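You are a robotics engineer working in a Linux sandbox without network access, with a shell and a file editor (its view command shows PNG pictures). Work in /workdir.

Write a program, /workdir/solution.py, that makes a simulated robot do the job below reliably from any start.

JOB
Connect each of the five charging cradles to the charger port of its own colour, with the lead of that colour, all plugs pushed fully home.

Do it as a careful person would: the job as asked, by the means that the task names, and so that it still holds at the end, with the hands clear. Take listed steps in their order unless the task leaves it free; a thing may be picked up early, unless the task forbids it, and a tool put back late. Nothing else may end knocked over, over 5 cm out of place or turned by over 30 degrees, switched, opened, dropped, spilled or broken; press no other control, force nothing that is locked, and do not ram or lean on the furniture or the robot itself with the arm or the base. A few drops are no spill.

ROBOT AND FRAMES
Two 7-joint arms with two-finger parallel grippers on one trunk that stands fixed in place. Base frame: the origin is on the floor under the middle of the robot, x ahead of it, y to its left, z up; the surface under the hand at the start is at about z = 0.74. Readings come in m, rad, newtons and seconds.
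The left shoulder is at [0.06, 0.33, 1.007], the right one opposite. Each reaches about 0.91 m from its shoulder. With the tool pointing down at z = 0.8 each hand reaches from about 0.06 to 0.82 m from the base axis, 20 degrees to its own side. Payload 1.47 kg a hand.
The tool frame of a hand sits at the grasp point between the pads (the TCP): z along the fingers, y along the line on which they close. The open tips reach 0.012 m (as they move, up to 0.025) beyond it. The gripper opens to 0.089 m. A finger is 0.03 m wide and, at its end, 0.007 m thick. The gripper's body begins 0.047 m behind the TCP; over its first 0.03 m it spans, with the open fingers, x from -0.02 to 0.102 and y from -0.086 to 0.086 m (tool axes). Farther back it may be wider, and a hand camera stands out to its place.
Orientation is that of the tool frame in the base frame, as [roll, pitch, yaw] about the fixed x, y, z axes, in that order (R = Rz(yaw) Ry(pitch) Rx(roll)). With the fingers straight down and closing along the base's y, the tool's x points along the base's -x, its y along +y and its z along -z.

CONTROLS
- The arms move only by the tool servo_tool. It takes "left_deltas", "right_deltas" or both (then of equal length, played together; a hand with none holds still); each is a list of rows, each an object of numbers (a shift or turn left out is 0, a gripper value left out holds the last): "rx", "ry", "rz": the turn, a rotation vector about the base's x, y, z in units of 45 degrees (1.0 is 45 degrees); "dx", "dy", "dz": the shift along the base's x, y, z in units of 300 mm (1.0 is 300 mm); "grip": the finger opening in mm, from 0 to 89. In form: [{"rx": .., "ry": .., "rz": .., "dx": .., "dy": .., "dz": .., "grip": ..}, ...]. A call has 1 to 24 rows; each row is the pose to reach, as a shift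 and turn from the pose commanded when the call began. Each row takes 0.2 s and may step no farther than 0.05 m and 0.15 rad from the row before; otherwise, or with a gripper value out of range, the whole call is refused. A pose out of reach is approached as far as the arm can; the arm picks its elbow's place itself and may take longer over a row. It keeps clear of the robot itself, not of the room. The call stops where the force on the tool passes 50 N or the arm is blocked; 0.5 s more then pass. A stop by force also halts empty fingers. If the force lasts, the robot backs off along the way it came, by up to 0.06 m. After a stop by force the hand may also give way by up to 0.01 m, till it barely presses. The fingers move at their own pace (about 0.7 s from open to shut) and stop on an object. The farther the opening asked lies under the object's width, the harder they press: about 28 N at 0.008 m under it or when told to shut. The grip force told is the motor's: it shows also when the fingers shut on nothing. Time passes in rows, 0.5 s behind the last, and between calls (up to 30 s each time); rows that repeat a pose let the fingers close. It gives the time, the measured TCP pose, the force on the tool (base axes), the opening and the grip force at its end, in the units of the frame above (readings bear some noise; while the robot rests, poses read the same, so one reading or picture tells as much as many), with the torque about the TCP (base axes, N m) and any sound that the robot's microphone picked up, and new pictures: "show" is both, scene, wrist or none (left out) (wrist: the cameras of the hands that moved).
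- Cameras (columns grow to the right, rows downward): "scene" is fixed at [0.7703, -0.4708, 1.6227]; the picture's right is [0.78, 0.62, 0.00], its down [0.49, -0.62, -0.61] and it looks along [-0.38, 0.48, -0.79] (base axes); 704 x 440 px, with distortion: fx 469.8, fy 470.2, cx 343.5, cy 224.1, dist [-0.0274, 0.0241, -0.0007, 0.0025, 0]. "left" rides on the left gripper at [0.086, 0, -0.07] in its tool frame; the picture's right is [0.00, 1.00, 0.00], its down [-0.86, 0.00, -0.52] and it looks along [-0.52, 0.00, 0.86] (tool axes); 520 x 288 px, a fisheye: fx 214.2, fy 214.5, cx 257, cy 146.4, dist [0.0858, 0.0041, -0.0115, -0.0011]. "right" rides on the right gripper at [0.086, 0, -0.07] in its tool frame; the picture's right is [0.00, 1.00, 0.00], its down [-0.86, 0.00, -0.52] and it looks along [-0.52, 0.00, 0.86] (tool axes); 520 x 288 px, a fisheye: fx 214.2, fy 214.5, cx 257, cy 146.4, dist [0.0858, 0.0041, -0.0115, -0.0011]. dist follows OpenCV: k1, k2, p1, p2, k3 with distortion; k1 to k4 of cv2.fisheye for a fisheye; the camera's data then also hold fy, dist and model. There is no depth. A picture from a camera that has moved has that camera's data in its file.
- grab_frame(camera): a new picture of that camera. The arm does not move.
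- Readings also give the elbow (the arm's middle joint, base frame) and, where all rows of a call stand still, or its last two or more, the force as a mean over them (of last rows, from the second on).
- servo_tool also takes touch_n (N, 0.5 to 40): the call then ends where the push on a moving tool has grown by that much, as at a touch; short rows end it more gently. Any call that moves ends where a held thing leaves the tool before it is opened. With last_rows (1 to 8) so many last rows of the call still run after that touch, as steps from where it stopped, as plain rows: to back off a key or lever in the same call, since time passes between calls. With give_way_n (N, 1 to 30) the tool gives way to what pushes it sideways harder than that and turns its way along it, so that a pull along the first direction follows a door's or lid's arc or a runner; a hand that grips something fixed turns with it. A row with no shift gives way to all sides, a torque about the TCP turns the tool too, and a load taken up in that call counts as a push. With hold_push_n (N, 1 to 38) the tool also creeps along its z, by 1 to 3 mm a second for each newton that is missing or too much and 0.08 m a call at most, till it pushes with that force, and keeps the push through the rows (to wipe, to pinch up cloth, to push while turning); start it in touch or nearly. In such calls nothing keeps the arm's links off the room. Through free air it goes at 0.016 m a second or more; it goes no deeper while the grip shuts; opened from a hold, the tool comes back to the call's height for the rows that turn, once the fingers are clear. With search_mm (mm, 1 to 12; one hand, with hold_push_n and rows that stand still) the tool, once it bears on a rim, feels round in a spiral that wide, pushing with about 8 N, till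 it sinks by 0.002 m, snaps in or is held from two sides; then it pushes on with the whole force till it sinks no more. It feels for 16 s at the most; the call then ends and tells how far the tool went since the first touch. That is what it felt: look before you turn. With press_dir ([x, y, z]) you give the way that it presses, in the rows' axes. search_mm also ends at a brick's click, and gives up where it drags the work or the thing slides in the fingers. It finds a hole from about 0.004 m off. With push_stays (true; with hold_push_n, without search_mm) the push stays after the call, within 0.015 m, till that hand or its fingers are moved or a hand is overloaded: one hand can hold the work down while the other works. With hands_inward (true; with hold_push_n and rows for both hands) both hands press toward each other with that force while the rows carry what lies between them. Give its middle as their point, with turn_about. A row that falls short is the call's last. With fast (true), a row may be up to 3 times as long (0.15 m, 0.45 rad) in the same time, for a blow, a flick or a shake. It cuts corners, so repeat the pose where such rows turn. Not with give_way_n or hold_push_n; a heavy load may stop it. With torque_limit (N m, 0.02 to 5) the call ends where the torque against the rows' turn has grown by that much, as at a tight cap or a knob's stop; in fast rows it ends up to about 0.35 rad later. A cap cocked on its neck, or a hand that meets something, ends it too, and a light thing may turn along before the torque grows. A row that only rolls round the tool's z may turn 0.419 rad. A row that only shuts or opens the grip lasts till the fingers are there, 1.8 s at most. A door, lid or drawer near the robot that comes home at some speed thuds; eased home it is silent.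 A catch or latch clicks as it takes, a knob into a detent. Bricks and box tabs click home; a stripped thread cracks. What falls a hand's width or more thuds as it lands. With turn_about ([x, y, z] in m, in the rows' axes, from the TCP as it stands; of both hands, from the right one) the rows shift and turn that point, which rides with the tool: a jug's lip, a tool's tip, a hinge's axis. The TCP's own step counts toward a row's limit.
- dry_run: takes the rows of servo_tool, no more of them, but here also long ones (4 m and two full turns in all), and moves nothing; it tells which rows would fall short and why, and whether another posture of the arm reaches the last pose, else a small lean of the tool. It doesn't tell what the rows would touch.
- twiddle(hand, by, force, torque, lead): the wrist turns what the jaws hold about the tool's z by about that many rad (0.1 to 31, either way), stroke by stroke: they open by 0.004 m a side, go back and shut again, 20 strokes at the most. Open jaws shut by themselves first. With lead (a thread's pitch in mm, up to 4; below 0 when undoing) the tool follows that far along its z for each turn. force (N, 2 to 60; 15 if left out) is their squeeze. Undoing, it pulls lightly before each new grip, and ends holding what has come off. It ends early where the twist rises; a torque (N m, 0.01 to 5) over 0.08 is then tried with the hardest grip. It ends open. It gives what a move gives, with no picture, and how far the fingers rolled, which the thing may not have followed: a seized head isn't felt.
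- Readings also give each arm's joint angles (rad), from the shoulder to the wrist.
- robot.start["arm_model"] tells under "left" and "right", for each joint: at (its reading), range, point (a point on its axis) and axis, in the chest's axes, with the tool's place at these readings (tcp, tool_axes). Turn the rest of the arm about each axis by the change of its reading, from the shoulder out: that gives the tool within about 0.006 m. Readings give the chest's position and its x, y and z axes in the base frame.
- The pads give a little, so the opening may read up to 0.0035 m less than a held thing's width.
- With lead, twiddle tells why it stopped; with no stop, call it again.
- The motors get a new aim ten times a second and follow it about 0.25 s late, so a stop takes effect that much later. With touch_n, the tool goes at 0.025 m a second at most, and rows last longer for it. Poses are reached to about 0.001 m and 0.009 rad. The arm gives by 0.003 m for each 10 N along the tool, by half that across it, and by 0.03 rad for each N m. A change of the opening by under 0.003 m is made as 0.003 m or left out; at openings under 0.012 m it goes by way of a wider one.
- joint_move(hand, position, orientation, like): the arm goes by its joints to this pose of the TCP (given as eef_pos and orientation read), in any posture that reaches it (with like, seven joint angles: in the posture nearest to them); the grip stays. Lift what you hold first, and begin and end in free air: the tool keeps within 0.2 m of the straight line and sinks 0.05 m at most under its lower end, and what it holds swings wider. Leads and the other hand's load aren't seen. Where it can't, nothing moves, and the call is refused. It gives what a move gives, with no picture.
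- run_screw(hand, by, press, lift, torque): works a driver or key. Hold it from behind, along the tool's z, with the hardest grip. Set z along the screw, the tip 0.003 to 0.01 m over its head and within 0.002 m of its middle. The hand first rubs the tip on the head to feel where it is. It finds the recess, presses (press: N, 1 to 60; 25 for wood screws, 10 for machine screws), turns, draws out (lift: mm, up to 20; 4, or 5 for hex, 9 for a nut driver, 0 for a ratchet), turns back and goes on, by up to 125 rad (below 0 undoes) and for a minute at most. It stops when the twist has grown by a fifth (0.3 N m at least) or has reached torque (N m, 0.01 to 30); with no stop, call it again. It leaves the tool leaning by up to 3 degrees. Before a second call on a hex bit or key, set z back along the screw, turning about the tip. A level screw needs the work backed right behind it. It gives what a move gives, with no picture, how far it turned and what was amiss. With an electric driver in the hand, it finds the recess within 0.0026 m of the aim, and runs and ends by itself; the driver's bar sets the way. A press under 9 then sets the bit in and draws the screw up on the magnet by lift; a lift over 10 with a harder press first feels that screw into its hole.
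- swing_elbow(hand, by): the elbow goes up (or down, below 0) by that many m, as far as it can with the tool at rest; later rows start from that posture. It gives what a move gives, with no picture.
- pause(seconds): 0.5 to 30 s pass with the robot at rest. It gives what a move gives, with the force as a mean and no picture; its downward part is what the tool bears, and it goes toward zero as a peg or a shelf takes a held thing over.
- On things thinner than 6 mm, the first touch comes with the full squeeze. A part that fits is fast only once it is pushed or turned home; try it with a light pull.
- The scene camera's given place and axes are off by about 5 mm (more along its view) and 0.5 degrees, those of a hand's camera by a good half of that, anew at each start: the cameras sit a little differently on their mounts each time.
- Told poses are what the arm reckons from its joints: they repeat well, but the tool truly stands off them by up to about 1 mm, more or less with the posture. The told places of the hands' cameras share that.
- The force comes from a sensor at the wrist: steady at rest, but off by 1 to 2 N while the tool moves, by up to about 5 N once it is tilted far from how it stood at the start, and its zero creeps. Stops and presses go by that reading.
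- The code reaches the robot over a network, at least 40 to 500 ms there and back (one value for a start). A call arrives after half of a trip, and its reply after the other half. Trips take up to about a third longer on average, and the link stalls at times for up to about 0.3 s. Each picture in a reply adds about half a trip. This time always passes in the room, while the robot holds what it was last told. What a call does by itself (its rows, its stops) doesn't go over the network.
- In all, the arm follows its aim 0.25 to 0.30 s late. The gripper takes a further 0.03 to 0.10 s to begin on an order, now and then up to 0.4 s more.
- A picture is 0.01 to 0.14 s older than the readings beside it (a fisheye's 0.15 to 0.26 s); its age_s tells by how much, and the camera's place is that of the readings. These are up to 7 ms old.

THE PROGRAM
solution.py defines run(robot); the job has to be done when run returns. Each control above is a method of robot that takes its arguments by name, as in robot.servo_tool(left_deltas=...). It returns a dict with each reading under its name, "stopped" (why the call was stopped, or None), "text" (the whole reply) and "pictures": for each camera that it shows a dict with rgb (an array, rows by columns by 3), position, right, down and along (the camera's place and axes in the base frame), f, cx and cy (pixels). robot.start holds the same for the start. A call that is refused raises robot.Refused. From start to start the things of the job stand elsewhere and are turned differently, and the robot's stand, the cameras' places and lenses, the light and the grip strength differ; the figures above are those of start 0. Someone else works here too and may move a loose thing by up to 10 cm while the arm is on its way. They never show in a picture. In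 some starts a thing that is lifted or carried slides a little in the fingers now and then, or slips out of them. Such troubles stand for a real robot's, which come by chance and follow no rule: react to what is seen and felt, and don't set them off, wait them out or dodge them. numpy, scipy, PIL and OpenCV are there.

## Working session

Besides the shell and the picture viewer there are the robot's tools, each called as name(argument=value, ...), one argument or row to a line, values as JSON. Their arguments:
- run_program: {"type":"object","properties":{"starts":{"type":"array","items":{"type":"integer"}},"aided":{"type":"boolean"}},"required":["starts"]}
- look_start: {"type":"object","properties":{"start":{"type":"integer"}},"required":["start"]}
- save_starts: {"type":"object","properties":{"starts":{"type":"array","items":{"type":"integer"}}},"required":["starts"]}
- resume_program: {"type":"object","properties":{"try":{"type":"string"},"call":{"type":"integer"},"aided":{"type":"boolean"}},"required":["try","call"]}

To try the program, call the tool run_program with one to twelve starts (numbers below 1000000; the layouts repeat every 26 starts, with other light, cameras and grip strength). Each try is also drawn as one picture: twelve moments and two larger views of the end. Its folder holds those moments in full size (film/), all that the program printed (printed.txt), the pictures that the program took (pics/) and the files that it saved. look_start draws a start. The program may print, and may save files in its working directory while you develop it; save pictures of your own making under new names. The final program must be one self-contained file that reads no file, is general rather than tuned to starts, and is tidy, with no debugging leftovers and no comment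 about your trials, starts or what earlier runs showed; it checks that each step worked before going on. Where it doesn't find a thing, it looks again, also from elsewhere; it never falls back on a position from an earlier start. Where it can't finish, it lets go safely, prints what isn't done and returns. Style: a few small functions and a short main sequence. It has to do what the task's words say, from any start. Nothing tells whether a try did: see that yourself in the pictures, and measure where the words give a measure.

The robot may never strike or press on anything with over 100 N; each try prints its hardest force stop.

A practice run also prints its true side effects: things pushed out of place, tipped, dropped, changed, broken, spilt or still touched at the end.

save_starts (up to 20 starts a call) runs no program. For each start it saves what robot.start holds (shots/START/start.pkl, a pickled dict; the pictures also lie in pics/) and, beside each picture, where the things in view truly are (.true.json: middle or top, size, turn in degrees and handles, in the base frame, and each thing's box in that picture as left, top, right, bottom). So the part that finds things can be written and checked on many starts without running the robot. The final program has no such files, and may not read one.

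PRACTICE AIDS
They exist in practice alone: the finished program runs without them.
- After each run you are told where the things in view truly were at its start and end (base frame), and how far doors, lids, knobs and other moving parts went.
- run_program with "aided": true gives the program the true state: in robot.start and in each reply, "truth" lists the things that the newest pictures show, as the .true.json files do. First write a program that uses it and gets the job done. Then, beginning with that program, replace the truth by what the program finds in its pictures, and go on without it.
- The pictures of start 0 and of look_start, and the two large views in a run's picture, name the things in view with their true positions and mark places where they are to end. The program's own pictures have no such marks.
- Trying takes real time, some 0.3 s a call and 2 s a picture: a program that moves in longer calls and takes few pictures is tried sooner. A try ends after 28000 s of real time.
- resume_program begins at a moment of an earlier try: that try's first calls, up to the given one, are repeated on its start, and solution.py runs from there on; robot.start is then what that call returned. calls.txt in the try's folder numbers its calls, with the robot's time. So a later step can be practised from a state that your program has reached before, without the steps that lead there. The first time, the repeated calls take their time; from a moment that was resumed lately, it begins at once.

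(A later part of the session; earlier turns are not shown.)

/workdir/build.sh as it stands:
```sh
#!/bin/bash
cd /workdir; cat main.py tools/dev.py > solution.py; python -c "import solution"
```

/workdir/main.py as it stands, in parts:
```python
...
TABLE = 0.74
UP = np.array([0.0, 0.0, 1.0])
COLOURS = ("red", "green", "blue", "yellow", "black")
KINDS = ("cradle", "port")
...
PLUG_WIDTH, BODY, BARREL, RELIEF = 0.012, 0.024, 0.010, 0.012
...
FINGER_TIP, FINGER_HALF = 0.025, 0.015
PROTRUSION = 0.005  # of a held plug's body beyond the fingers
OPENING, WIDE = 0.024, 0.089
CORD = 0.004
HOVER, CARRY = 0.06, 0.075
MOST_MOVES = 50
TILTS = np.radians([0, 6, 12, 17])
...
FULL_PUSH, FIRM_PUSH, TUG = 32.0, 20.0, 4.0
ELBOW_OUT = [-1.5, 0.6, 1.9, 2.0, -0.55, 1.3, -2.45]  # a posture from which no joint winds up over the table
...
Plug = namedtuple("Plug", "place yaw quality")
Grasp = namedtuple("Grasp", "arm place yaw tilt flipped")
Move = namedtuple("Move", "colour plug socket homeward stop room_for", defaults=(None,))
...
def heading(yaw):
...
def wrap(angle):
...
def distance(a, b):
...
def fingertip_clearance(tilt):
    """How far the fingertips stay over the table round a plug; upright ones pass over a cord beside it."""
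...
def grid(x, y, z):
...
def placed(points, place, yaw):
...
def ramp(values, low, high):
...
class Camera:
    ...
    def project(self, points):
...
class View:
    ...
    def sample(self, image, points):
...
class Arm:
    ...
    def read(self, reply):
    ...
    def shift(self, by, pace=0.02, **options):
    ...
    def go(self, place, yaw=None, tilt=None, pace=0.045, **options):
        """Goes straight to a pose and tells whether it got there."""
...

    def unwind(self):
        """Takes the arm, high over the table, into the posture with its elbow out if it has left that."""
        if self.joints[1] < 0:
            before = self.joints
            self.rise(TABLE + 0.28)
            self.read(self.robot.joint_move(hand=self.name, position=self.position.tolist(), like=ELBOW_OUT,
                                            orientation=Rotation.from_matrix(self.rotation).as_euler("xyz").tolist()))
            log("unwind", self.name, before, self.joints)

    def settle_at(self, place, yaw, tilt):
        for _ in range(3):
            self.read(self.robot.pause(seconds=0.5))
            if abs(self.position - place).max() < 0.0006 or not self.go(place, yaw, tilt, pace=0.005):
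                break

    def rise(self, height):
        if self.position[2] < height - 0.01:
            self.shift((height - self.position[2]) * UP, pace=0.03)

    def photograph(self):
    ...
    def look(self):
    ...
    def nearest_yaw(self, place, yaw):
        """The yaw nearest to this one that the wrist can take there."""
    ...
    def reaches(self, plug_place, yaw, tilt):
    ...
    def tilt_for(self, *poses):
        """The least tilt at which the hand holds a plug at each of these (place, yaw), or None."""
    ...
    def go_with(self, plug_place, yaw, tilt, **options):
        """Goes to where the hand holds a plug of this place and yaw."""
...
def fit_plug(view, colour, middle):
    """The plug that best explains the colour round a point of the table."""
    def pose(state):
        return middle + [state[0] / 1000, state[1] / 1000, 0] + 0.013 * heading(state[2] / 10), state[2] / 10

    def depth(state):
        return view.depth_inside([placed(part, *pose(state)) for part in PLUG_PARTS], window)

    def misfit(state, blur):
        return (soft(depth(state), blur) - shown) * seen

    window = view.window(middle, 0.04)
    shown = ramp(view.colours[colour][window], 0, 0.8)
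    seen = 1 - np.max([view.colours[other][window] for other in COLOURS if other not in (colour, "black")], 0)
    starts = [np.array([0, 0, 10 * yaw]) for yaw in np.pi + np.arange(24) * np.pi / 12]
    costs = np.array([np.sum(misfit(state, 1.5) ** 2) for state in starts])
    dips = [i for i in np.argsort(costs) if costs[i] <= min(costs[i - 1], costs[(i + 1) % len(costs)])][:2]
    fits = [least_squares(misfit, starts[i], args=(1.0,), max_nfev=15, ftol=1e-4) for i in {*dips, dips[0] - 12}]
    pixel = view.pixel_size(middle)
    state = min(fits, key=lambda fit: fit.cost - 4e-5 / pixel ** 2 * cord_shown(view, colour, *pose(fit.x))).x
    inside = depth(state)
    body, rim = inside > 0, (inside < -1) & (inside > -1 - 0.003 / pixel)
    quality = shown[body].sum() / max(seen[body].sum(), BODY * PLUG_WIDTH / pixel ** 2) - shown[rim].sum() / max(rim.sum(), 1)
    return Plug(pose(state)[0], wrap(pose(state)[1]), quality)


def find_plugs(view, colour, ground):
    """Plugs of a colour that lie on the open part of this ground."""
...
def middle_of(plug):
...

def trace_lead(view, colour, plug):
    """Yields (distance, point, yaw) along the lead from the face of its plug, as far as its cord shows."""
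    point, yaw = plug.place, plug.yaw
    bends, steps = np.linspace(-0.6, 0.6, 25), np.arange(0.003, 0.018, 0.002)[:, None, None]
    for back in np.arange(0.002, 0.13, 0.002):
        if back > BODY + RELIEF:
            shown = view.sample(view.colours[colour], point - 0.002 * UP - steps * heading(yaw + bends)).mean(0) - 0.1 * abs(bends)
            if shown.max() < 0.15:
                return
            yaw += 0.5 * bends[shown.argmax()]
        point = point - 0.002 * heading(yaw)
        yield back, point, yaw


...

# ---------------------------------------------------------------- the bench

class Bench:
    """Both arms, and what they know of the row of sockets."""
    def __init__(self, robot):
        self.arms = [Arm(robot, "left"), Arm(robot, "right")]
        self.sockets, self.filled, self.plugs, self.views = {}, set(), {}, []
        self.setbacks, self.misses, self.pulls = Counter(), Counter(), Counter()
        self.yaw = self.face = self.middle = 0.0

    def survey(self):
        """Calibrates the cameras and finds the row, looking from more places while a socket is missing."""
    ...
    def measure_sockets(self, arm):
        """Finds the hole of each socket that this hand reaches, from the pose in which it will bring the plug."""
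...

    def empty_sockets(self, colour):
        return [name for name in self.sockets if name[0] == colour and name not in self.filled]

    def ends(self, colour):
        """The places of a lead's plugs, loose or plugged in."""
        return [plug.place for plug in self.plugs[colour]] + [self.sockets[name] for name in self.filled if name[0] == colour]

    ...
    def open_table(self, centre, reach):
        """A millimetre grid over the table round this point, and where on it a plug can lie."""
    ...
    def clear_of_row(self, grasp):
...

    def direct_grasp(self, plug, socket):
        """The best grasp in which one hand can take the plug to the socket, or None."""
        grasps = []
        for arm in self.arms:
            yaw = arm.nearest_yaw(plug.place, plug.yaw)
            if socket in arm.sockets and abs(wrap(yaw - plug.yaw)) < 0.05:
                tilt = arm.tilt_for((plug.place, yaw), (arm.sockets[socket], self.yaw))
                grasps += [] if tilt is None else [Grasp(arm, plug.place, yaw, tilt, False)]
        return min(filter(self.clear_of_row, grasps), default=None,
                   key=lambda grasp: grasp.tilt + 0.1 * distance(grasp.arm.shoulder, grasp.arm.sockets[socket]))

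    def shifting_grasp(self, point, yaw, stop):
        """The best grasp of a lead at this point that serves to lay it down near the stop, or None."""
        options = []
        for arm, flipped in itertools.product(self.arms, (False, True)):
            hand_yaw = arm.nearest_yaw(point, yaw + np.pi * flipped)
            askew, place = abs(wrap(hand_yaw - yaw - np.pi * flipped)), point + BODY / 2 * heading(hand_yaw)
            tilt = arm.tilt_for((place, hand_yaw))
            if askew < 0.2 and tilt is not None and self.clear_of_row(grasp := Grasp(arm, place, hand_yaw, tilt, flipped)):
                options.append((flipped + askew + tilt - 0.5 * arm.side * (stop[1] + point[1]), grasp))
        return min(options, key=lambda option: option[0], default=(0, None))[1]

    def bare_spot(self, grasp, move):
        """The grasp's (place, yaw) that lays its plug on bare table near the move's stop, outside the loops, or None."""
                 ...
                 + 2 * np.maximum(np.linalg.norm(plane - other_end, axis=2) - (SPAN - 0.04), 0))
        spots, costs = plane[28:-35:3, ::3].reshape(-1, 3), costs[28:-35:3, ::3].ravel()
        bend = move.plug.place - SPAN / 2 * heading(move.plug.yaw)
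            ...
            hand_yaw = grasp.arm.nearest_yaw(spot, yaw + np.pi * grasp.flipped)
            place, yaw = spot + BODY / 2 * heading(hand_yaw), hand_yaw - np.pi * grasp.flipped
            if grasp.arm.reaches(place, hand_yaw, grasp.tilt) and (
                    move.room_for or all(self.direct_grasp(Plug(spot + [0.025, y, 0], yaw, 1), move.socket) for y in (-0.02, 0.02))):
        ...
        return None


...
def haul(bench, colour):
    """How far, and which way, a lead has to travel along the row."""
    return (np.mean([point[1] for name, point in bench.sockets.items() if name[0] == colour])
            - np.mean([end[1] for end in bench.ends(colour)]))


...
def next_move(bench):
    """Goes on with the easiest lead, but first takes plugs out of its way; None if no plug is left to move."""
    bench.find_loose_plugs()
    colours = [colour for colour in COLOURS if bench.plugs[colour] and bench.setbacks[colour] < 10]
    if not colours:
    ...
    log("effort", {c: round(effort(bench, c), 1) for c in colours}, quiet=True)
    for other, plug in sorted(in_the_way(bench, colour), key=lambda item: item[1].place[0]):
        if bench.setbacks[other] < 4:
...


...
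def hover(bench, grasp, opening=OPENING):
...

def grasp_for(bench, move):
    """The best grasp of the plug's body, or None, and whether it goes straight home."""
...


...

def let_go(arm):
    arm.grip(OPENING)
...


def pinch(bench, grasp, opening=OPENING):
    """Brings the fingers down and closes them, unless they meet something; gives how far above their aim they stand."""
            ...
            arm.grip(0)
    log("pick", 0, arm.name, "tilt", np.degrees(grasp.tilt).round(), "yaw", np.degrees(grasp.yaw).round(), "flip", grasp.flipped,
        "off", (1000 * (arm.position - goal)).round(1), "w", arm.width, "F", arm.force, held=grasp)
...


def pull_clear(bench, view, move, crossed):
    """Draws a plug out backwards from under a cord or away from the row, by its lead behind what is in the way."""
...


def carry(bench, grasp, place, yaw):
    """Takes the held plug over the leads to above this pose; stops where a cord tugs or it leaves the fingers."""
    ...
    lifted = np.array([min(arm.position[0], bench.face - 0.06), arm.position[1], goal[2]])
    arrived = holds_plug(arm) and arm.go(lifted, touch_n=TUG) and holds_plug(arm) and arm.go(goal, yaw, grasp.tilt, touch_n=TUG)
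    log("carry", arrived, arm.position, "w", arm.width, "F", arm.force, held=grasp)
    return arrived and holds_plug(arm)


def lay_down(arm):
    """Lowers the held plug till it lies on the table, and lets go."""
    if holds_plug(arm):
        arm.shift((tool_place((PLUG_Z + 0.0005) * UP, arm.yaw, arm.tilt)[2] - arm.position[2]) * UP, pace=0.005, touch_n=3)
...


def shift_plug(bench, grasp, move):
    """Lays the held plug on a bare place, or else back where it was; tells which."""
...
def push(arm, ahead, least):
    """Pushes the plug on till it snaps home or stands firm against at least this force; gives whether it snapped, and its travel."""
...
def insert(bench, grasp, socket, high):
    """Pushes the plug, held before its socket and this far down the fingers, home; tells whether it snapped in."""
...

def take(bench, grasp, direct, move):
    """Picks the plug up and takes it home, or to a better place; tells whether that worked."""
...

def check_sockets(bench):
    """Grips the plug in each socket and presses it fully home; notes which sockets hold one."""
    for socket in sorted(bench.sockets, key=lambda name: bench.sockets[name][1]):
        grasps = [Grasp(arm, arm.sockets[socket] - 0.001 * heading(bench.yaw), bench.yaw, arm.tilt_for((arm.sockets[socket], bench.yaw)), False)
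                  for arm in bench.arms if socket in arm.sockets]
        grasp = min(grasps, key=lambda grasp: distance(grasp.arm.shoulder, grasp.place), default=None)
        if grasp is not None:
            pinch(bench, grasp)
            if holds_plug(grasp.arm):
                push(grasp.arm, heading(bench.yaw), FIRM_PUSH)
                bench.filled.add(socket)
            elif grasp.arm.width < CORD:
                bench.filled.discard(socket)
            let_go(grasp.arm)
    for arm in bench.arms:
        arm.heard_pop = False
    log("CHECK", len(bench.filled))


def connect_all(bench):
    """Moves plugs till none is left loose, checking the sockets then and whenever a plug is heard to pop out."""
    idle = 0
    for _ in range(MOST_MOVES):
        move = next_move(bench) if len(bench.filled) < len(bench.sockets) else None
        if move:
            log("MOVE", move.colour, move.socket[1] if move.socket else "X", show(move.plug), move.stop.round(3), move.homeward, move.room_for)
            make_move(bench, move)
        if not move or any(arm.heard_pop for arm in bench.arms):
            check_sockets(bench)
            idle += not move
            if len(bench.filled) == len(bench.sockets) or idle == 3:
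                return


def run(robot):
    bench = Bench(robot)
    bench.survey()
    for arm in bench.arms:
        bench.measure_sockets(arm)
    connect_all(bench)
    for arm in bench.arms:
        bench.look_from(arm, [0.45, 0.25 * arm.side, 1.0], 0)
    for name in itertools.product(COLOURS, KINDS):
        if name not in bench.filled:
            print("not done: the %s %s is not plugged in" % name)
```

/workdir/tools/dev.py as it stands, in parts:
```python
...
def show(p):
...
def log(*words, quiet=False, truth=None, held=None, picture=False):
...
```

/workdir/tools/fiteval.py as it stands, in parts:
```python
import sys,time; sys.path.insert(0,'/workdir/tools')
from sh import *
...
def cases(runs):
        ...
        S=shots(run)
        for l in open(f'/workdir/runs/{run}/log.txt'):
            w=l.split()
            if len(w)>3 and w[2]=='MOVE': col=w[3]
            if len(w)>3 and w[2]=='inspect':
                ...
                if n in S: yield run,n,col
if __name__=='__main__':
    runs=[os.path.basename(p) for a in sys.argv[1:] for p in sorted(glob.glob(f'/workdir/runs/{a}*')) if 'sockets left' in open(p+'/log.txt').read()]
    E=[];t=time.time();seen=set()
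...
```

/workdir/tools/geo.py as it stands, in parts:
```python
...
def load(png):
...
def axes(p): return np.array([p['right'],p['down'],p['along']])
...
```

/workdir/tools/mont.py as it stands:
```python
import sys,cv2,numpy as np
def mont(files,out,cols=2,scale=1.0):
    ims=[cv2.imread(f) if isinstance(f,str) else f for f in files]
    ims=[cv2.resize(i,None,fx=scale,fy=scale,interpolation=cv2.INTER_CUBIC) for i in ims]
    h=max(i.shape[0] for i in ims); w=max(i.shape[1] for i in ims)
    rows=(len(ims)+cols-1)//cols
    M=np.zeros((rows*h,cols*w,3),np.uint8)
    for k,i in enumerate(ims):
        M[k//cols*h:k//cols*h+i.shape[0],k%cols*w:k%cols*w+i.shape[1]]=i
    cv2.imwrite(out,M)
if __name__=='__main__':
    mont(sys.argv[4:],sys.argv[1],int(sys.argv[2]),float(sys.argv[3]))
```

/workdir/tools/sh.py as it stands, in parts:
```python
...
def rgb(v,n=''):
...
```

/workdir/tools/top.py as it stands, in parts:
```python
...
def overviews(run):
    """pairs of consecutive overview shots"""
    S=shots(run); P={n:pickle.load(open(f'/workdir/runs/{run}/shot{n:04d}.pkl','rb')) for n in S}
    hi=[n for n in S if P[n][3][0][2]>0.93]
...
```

View /workdir/v/a.png

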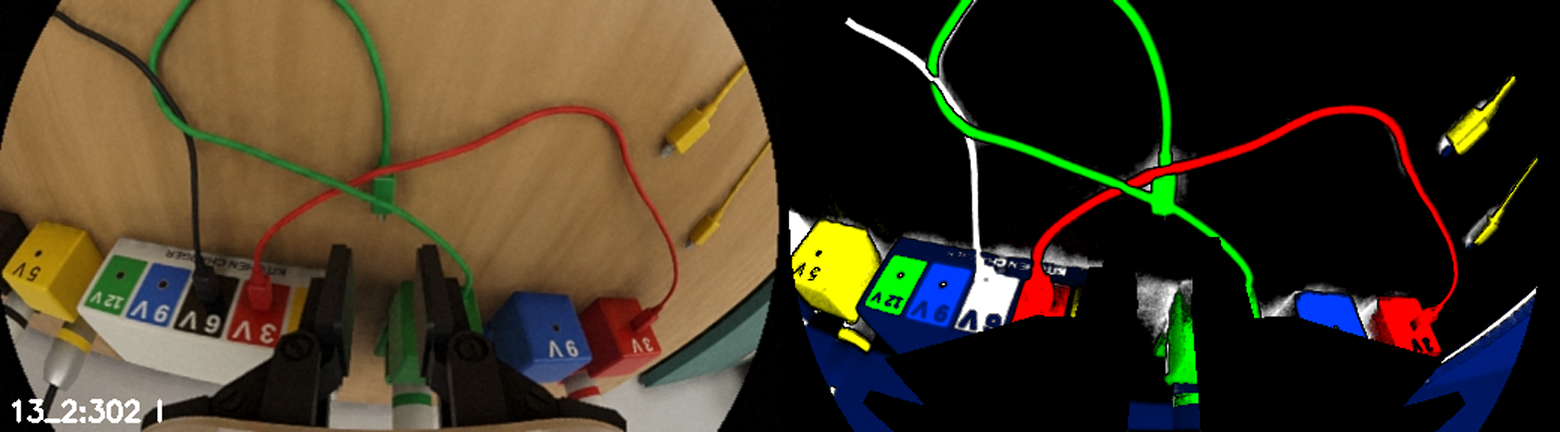

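```bash
cd /workdir; cat > /tmp/edit1.py <<'E'
import re
s=open('main.py').read()
def rep(a,b,n=1):
    global s
    assert s.count(a)>=1,a
    assert n is None or s.count(a)==n,(a,s.count(a))
    s=s.replace(a,b)
def between(a,b,new):
    global s
    i=s.index(a); j=s.index(b,i); s=s[:i]+new+s[j:]

rep('''PROTRUSION = 0.005  # of a held plug's body beyond the fingers
OPENING, WIDE = 0.024, 0.089
''','''PROTRUSION = 0.005  # of a held plug's body beyond the fingers
BY_BARREL, BY_BODY, BY_CORD = -0.018, PROTRUSION + FINGER_HALF, 0.06  # how far behind a plug's face the fingers hold
NARROW, OPENING, WIDE = 0.014, 0.024, 0.089
''')
rep('MOST_MOVES = 50','MOST_MOVES = 70')
rep('''Grasp = namedtuple("Grasp", "arm place yaw tilt flipped")''','''Hold = namedtuple("Hold", "back point yaw")
Grasp = namedtuple("Grasp", "arm place yaw tilt flipped back direct", defaults=(False, BY_BODY, False))''')
rep('''costs[(i + 1) % len(costs)])][:2]''','''costs[(i + 1) % len(costs)])][:4]''')

between('    def unwind(self):','    def settle_at','''    def unwind(self):
        """Takes the arm, high over the table, into the posture with its elbow out if it has left that."""
        for x in (None, 0.5, 0.58):
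            if self.joints[1] >= 0:
                return
            before = self.joints
            self.rise(TABLE + 0.28)
            try:
                if x:
                    self.go(np.array([x, self.shoulder[1], TABLE + 0.28]), 0, 0)
                    self.read(self.robot.swing_elbow(hand=self.name, by=0.1))
                self.read(self.robot.joint_move(hand=self.name, position=self.position.tolist(), like=ELBOW_OUT,
                                                orientation=Rotation.from_matrix(self.rotation).as_euler("xyz").tolist()))
            except self.robot.Refused as refusal:
                log("refused", refusal)
                continue
            log("unwind", self.name, before, self.joints)

''')

between('def trace_lead(','# ---------------------------------------------------------------- the bench','''def hold_on(plug, back):
    return Hold(back, plug.place - back * heading(plug.yaw), plug.yaw)


def trace_lead(view, colour, plug):
    """Yields the holds along a lead from the face of its plug, as far as its cord shows."""
    point, yaw = plug.place, plug.yaw
    bends, steps = np.linspace(-0.6, 0.6, 25), np.arange(0.003, 0.018, 0.002)[:, None, None]
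    shown = view.colours[colour] + 0.25 * foreign(view, colour)
    for back in np.arange(0.002, 0.17, 0.002):
        if back > BODY + RELIEF:
            scores = view.sample(shown, point - 0.002 * UP - steps * heading(yaw + bends)).mean(0) - 0.25 * abs(bends)
            if scores.max() < 0.15:
                return
            yaw += 0.5 * bends[scores.argmax()]
        point = point - 0.002 * heading(yaw)
        yield Hold(back, point, yaw)


def foreign(view, colour):
    """Where the picture shows other leads; what is only half black is shadow."""
    return np.max([ramp(shown, *((0.7, 0.95) if other == "black" else (0.2, 0.6)))
                   for other, shown in view.colours.items() if other != colour], 0)


def clutter(view, colour, hold):
    """How much of the ground that each finger takes at this hold is covered, or not seen."""
    aside = np.arange(-0.0165, 0.017, 0.001)
    ground = placed(grid(np.arange(-0.018, 0.0181, 0.002), aside[:, None], -0.002), hold.point, hold.yaw)
    own = ramp(view.sample(view.colours[colour], ground), 0.6, 0.9) * (abs(aside[:, None]) > 0.008)
    covered = view.sample(foreign(view, colour) + 0.1 * (1 - view.clear), ground) + own
    return covered.reshape(2, -1).mean(1)


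def crossing(view, colour, plug):
    """How far behind its face a cord last crosses the plug or the start of its cord; 0 if none does."""
    hidden = foreign(view, colour) if colour == "black" else view.clear - view.colours[colour]
    crossed = [back for back, point, _ in trace_lead(view, colour, plug) if 0.003 < back < BY_CORD
               and view.sample(hidden, (point + np.interp(back, [BODY, 0.04], [0.005, -0.003]) * UP)[None, None]) > 0.65]
    return max(crossed + [BODY] * int(clutter(view, colour, hold_on(plug, BY_BODY)).min() > 0.035), default=0)


''')

rep('''        self.setbacks, self.misses, self.pulls = Counter(), Counter(), Counter()
''','''        self.setbacks, self.draws, self.failed_holds = Counter(), Counter(), []
''')
rep('''[Grasp(arm, plug.place, yaw, tilt, False)]''','''[Grasp(arm, plug.place, yaw, tilt, direct=True)]''')
between('    def shifting_grasp(','    def bare_spot','''    def shifting_grasp(self, hold, stop):
        """The best grasp of a lead at this hold that serves to lay it down near the stop, or None."""
        options = []
        for arm, flipped in itertools.product(self.arms, (False, True)):
            yaw = arm.nearest_yaw(hold.point, hold.yaw + np.pi * flipped)
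            askew, place = abs(wrap(yaw - hold.yaw - np.pi * flipped)), hold.point + BY_BODY * heading(yaw)
            tilt = arm.tilt_for((place, yaw))
            if askew < 0.2 and tilt is not None:
                lower = 0 if hold.back == BY_BODY else fingertip_clearance(tilt) - 0.0007
                if self.clear_of_row(grasp := Grasp(arm, place - lower * UP, yaw, tilt, flipped, hold.back)):
                    options.append((flipped + askew + tilt - 0.5 * arm.side * (stop[1] + place[1]), grasp))
        return min(options, key=lambda option: option[0], default=(0, None))[1]

''')
rep('''        spots, costs = plane[28''','''        if move.room_for:
            costs += 0.3 * ramp(np.sign(move.plug.place[1] - other_end[1]) * (ys - other_end[1]), 0.05, 0)
        spots, costs = plane[28''')
rep('''            place, yaw = spot + BODY / 2 * heading(hand_yaw), hand_yaw - np.pi * grasp.flipped
''','''            yaw = hand_yaw - np.pi * grasp.flipped
            place = spot + (BODY / 2 - grasp.back) * heading(yaw) + BY_BODY * heading(hand_yaw)
''')
rep('''if grasp.arm.reaches(place, hand_yaw, grasp.tilt) and (''','''if self.can_hold(grasp._replace(place=place, yaw=hand_yaw)) and (''')
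rep('''    def direct_grasp(self''','''    def can_hold(self, grasp):
        return grasp.arm.reaches(grasp.place, grasp.yaw, grasp.tilt) and self.clear_of_row(grasp)

    def direct_grasp(self''')
rep('bench.setbacks[colour] < 10]','bench.setbacks[colour] < 14]')
rep('''key=lambda item: item[1].place[0]):''','''key=lambda item: -abs(item[1].place[1] - bench.middle_for(colour))):''')
rep('''    return (np.mean([point[1] for name, point in bench.sockets.items() if name[0] == colour])
            - np.mean([end[1] for end in bench.ends(colour)]))''','''    return bench.middle_for(colour) - np.mean([end[1] for end in bench.ends(colour)])''')
rep('''    def ends(self, colour):''','''    def middle_for(self, colour):
        return np.mean([point[1] for name, point in self.sockets.items() if name[0] == colour])

    def ends(self, colour):''')

between('def grasp_for(','def let_go','''def grasp_for(bench, move, hold):
    """The best grasp at this hold, if possible one that goes straight home; None if there is none."""
    direct = move.homeward and hold.back == BY_BODY and bench.direct_grasp(move.plug, move.socket)
    return direct or bench.shifting_grasp(hold, move.stop)


def inspect(bench, move):
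    """Looks at the plug from just above it, following it if it lies elsewhere; gives the view and the move, or None."""
    seen = None
    for _ in range(3):
        guess = move.plug
        grasp = (grasp_for(bench, move, hold_on(guess, BY_BODY))
                 or bench.shifting_grasp(Hold(BY_BODY, middle_of(guess) - [0.04, 0, 0], 0), move.stop))
        if grasp is None:
            break
        hover(bench, grasp)
        view = grasp.arm.look()
        found = find_plugs(view, move.colour, bench.open_table(middle_of(guess), 0.04))
        log("inspect", grasp.arm.name, [show(p) for p in found], truth=move.colour)
        if not found:
            break
        move = move._replace(plug=min(found, key=lambda plug: distance(middle_of(plug), middle_of(guess))))
        seen = view, move
        if distance(move.plug.place, guess.place) < 0.008 and abs(wrap(move.plug.yaw - guess.yaw)) < 0.25:
            break
    return seen


def choose_hold(bench, view, move):
    """The plug's body if that lies free; else its barrel or cord, where the fingers have room.  Gives hold and grasp."""
    def cost(hold):
        failures = sum(distance(hold.point, point) < 0.008 for point in bench.failed_holds)
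        if hold.back == BY_BODY:
            return 0.4 * (failures + bool(crossed))
        return 0.4 * failures + 0.15 * bench.draws[colour] + abs(hold.back - BY_BODY) + 3 * clutter(view, colour, hold).sum()

    colour, plug = move.colour, move.plug
    crossed = crossing(view, colour, plug)
    holds = [hold for hold in trace_lead(view, colour, plug) if hold.back > max(crossed, BODY) + FINGER_HALF + 0.002]
    holds += [hold_on(plug, BY_BODY)] + [hold_on(plug, BY_BARREL)] * (not crossed)
    log("crossed", round(crossed, 3), clutter(view, colour, hold_on(plug, BY_BODY)).round(3), [(round(h.back, 3), round(cost(h), 2)) for h in sorted(holds, key=cost)[:3]], len(holds))
    options = ((hold, grasp_for(bench, move, hold)) for hold in sorted(holds, key=cost))
    return next((option for option in options if option[1]), (None, None))


def holds_plug(arm):
    return abs(arm.width - PLUG_WIDTH) < 0.0016


def holds_lead(arm):
    return 0.001 < arm.width < PLUG_WIDTH + 0.0016


''')
rep('''log("pick", 0, arm.name''','''log("pick", round(1000 * grasp.back), arm.name''')
between('def pull_clear(','def carry(','''def draw_back(bench, grasp):
    """Draws the held lead along its cord till its plug lies where the fingers were; tells whether that worked."""
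    arm, backward = grasp.arm, grasp.yaw + np.pi * (not grasp.flipped)
    goals = (grasp._replace(place=grasp.place + (grasp.back + 0.02) * heading(backward + turn) + 0.015 * UP,
                            yaw=arm.nearest_yaw(grasp.place, grasp.yaw + turn / 2))
             for turn in sorted(np.arange(-5, 6) * 0.3, key=abs))
    goal = next((goal for goal in goals if bench.can_hold(goal) and 0.04 < bench.face - goal.place[0] < 0.3), None)
    arm.shift(0.012 * UP, touch_n=TUG)
    drawn = goal is not None and arm.go_with(goal.place, goal.yaw, goal.tilt, touch_n=TUG)
    log("pull", drawn, goal and goal.place - grasp.place, arm.position, "w", arm.width, "F", arm.force)
    return drawn and holds_lead(arm)


''')
rep('''arrived = holds_plug(arm) and arm.go(lifted, touch_n=TUG) and holds_plug(arm) and''','''arrived = holds_lead(arm) and arm.go(lifted, touch_n=TUG) and holds_lead(arm) and''')
rep('''    return arrived and holds_plug(arm)
''','''    return arrived and holds_lead(arm)
''')
rep('''lets go."""
    if holds_plug(arm):''','''lets go."""
    if holds_lead(arm):''')
between('def take(','def check_sockets','''def take(bench, grasp, move):
    """Picks the plug up by its body and takes it home, or to a better place; tells whether that worked."""
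    arm = grasp.arm
    high = pinch(bench, grasp, OPENING - 0.004)
    if not holds_plug(arm):
        let_go(arm)
        return False
    if not grasp.direct:
        return shift_plug(bench, grasp, move)
    if not carry(bench, grasp, arm.sockets[move.socket] - 0.055 * heading(bench.yaw), bench.yaw):
        carry(bench, grasp, grasp.place, grasp.yaw)
        lay_down(arm)
        return False
    if insert(bench, grasp, move.socket, high):
        return True
    shift_plug(bench, grasp, move)
    return False


def free_plug(bench, grasp, move):
    """Takes a plug by its barrel or cord away from what hems it in; tells whether that worked."""
    pinch(bench, grasp, NARROW)
    free = holds_lead(grasp.arm) and (grasp.back == BY_BARREL or draw_back(bench, grasp))
    if free and grasp.back < BY_CORD:
        return shift_plug(bench, grasp, move)
    lay_down(grasp.arm)
    return free


def make_move(bench, move):
    """Has a close look at the plug and moves it, or frees it first; notes what fails so as not to repeat it."""
    colour, seen = move.colour, inspect(bench, move)
    hold, grasp = choose_hold(bench, *seen) if seen else (None, None)
    if grasp is None:
        bench.setbacks[colour] += 1
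        return
    by_body = hold.back == BY_BODY
    if not (take if by_body else free_plug)(bench, grasp, seen[1]):
        bench.failed_holds.append(hold.point)
        bench.setbacks[colour] += 0.5
    bench.draws[colour] = 0 if by_body else bench.draws[colour] + 1
    bench.setbacks[colour] += 0.5 * (not by_body)


''')
between('def check_sockets(','def run(','''def check_sockets(bench):
    """Grips the plug in each socket and presses it fully home; notes which sockets hold one."""
    for arm in bench.arms:
        arm.heard_pop = False
    for socket in sorted(bench.sockets, key=lambda name: bench.sockets[name][1]):
        grasps = [Grasp(arm, arm.sockets[socket] - 0.001 * heading(bench.yaw), bench.yaw, arm.tilt_for((arm.sockets[socket], bench.yaw)))
                  for arm in bench.arms if socket in arm.sockets]
        grasp = min(grasps, key=lambda grasp: distance(grasp.arm.shoulder, grasp.place), default=None)
        if grasp is not None:
            pinch(bench, grasp)
            if holds_plug(grasp.arm):
                push(grasp.arm, heading(bench.yaw), FIRM_PUSH)
                bench.filled.add(socket)
            elif grasp.arm.width < CORD:
                bench.filled.discard(socket)
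            let_go(grasp.arm)
    log("CHECK", len(bench.filled))


def connect_all(bench):
    """Moves plugs till none is left loose, checking the sockets then and whenever a plug is heard to pop out."""
    checks = 0
    for _ in range(MOST_MOVES):
        move = None if bench.heard_pop() or bench.all_filled() else next_move(bench)
        if move:
            log("MOVE", move.colour, move.socket[1] if move.socket else "X", show(move.plug), move.stop.round(3), move.homeward, move.room_for)
            make_move(bench, move)
        else:
            check_sockets(bench)
            checks += 1
            if (bench.all_filled() and not bench.heard_pop()) or checks == MOST_CHECKS:
                return


''')
rep('MOST_MOVES = 70','MOST_MOVES, MOST_CHECKS = 70, 6')
rep('''    def empty_sockets(self''','''    def heard_pop(self):
        return any(arm.heard_pop for arm in self.arms)

    def all_filled(self):
        return len(self.filled) == len(self.sockets)

    def empty_sockets(self''')
i=s.index('def run(')
s=s[:i]+'''def run(robot):
    bench = Bench(robot)
    try:
        bench.survey()
        for arm in bench.arms:
            bench.measure_sockets(arm)
        connect_all(bench)
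    except robot.Refused as refusal:
        print("stopped, because a move was refused:", refusal)
    for arm in bench.arms:
        if holds_lead(arm):
            lay_down(arm)
        arm.rise(TABLE + 0.25)
    for name in itertools.product(COLOURS, KINDS):
        if name not in bench.filled:
            print("not done: the %s %s is not plugged in" % name)
'''
open('main.py','w').write(s)
E
python /tmp/edit1.py && ./build.sh && cat > tools/holds.py <<'E'
import sys,os; sys.path.insert(0,'/workdir/tools')
from sh import *
from fiteval import cases
from collections import Counter
def draw(run,n,col,force=False):
    v=view(run,n); tcp=v.shot[0]; yaw=np.arctan2(-v.shot[1][0,1],v.shot[1][1,1]); c=tcp+0.01*m.heading(yaw)
    xs=np.arange(-.05,.05,.001); G=m.grid(c[0]+xs[:,None],c[1]+xs,m.PLUG_Z)
    P=m.find_plugs(v,col,(G,np.ones(G.shape[:2],bool)))
    if not P: return None
    p=min(P,key=lambda p:np.linalg.norm((m.middle_of(p)-c)[:2]))
    cr=m.crossing(v,col,p); cl=m.clutter(v,col,m.hold_on(p,m.BY_BODY))
    if not (cr or force or cl.max()>0.02): return 0
    T=list(m.trace_lead(v,col,p)); H=[h for h in T if h.back>max(cr,m.BODY)+0.017]+[m.hold_on(p,m.BY_BARREL)]*(not cr)
    cost=lambda h:abs(h.back-m.BY_BODY)+3*m.clutter(v,col,h).sum()
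    im=cv2.resize(rgb(v),None,fx=2,fy=2); px=lambda q:(2*v.camera.project((q-v.position)@v.axes.T)+0.5).astype(int)
    for h in T: cv2.circle(im,tuple(px(h.point-0.003*m.UP)),1,(255,255,255),-1)
    txt=''
    if H:
        h=min(H,key=cost); txt='%d c%.2f'%(1000*h.back,cost(h))
        for s in (1,-1): cv2.polylines(im,[px(m.placed(np.array([[-.015,.007*s,-.004],[.015,.007*s,-.004],[.015,.014*s,-.004],[-.015,.014*s,-.004]]),h.point,h.yaw))],True,(255,0,255),2)
    im=np.ascontiguousarray(im[:420,290:750]); cv2.putText(im,f'{run[1:3]}_{run[9:]}:{n} x{1000*cr:.0f} {cl[0]:.2f} {cl[1]:.2f} {txt}',(3,410),0,0.7,(255,255,255),2); return im
if __name__=='__main__':
    runs=[os.path.basename(p) for a in sys.argv[1:] for p in sorted(glob.glob(f'/workdir/runs/{a}*')) if 'sockets left' in open(p+'/log.txt').read()]
    o=[];seen=set();k=0
    for run,n,col in cases(runs):
        sh=pickle.load(open(f'/workdir/runs/{run}/shot{n:04d}.pkl','rb'))[3]; key=(run,col,tuple((sh[0]/0.02).round()))
        if key in seen: continue
        seen.add(key); k+=1; im=draw(run,n,col)
        if isinstance(im,np.ndarray): o.append(im)
    print(k,len(o)); mont(o[:30],'/workdir/v/a.png',6,0.66)
E
python tools/holds.py 013 012
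```

```text
Traceback (most recent call last):
  File "/workdir/tools/holds.py", line 28, in <module>
    seen.add(key); k+=1; im=draw(run,n,col)
                            ~~~~^^^^^^^^^^^
  File "/workdir/tools/holds.py", line 8, in draw
    P=m.find_plugs(v,col,(G,np.ones(G.shape[:2],bool)))
  File "/workdir/main.py", line 429, in find_plugs
    shown = view.sample(view.colours[colour], plane)
                        ~~~~~~~~~~~~^^^^^^^^
KeyError: "('black',"
```

View /workdir/v/a.png

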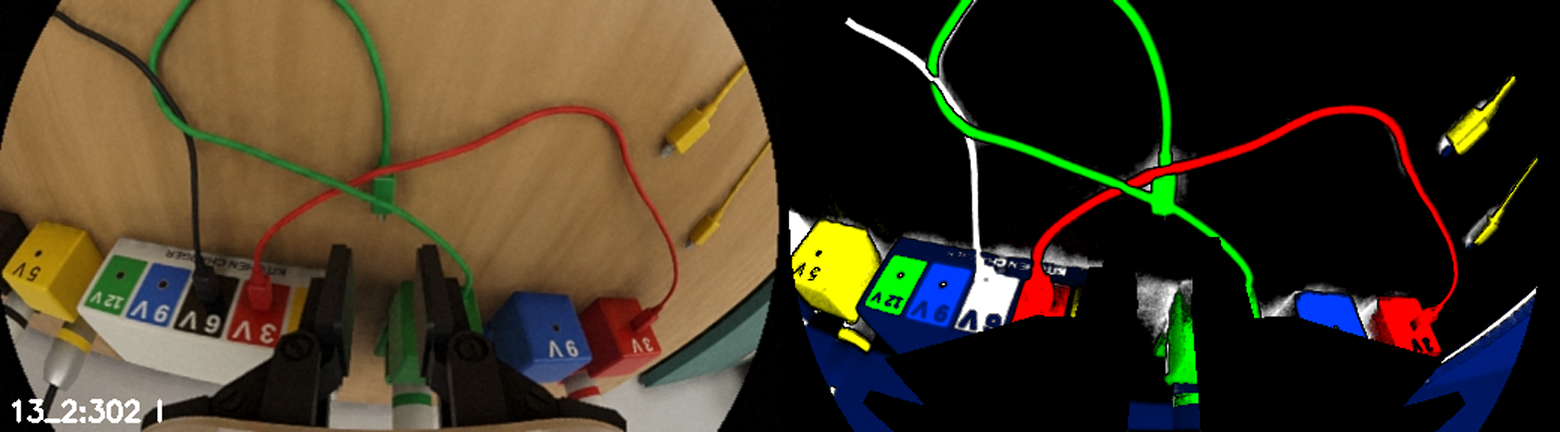

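```bash
cd /workdir; sed -i "s/col=w\[3\]$/col=w[3].strip(\"(',\")/" tools/fiteval.py; python tools/holds.py 013 012
```

```text
244 89
```

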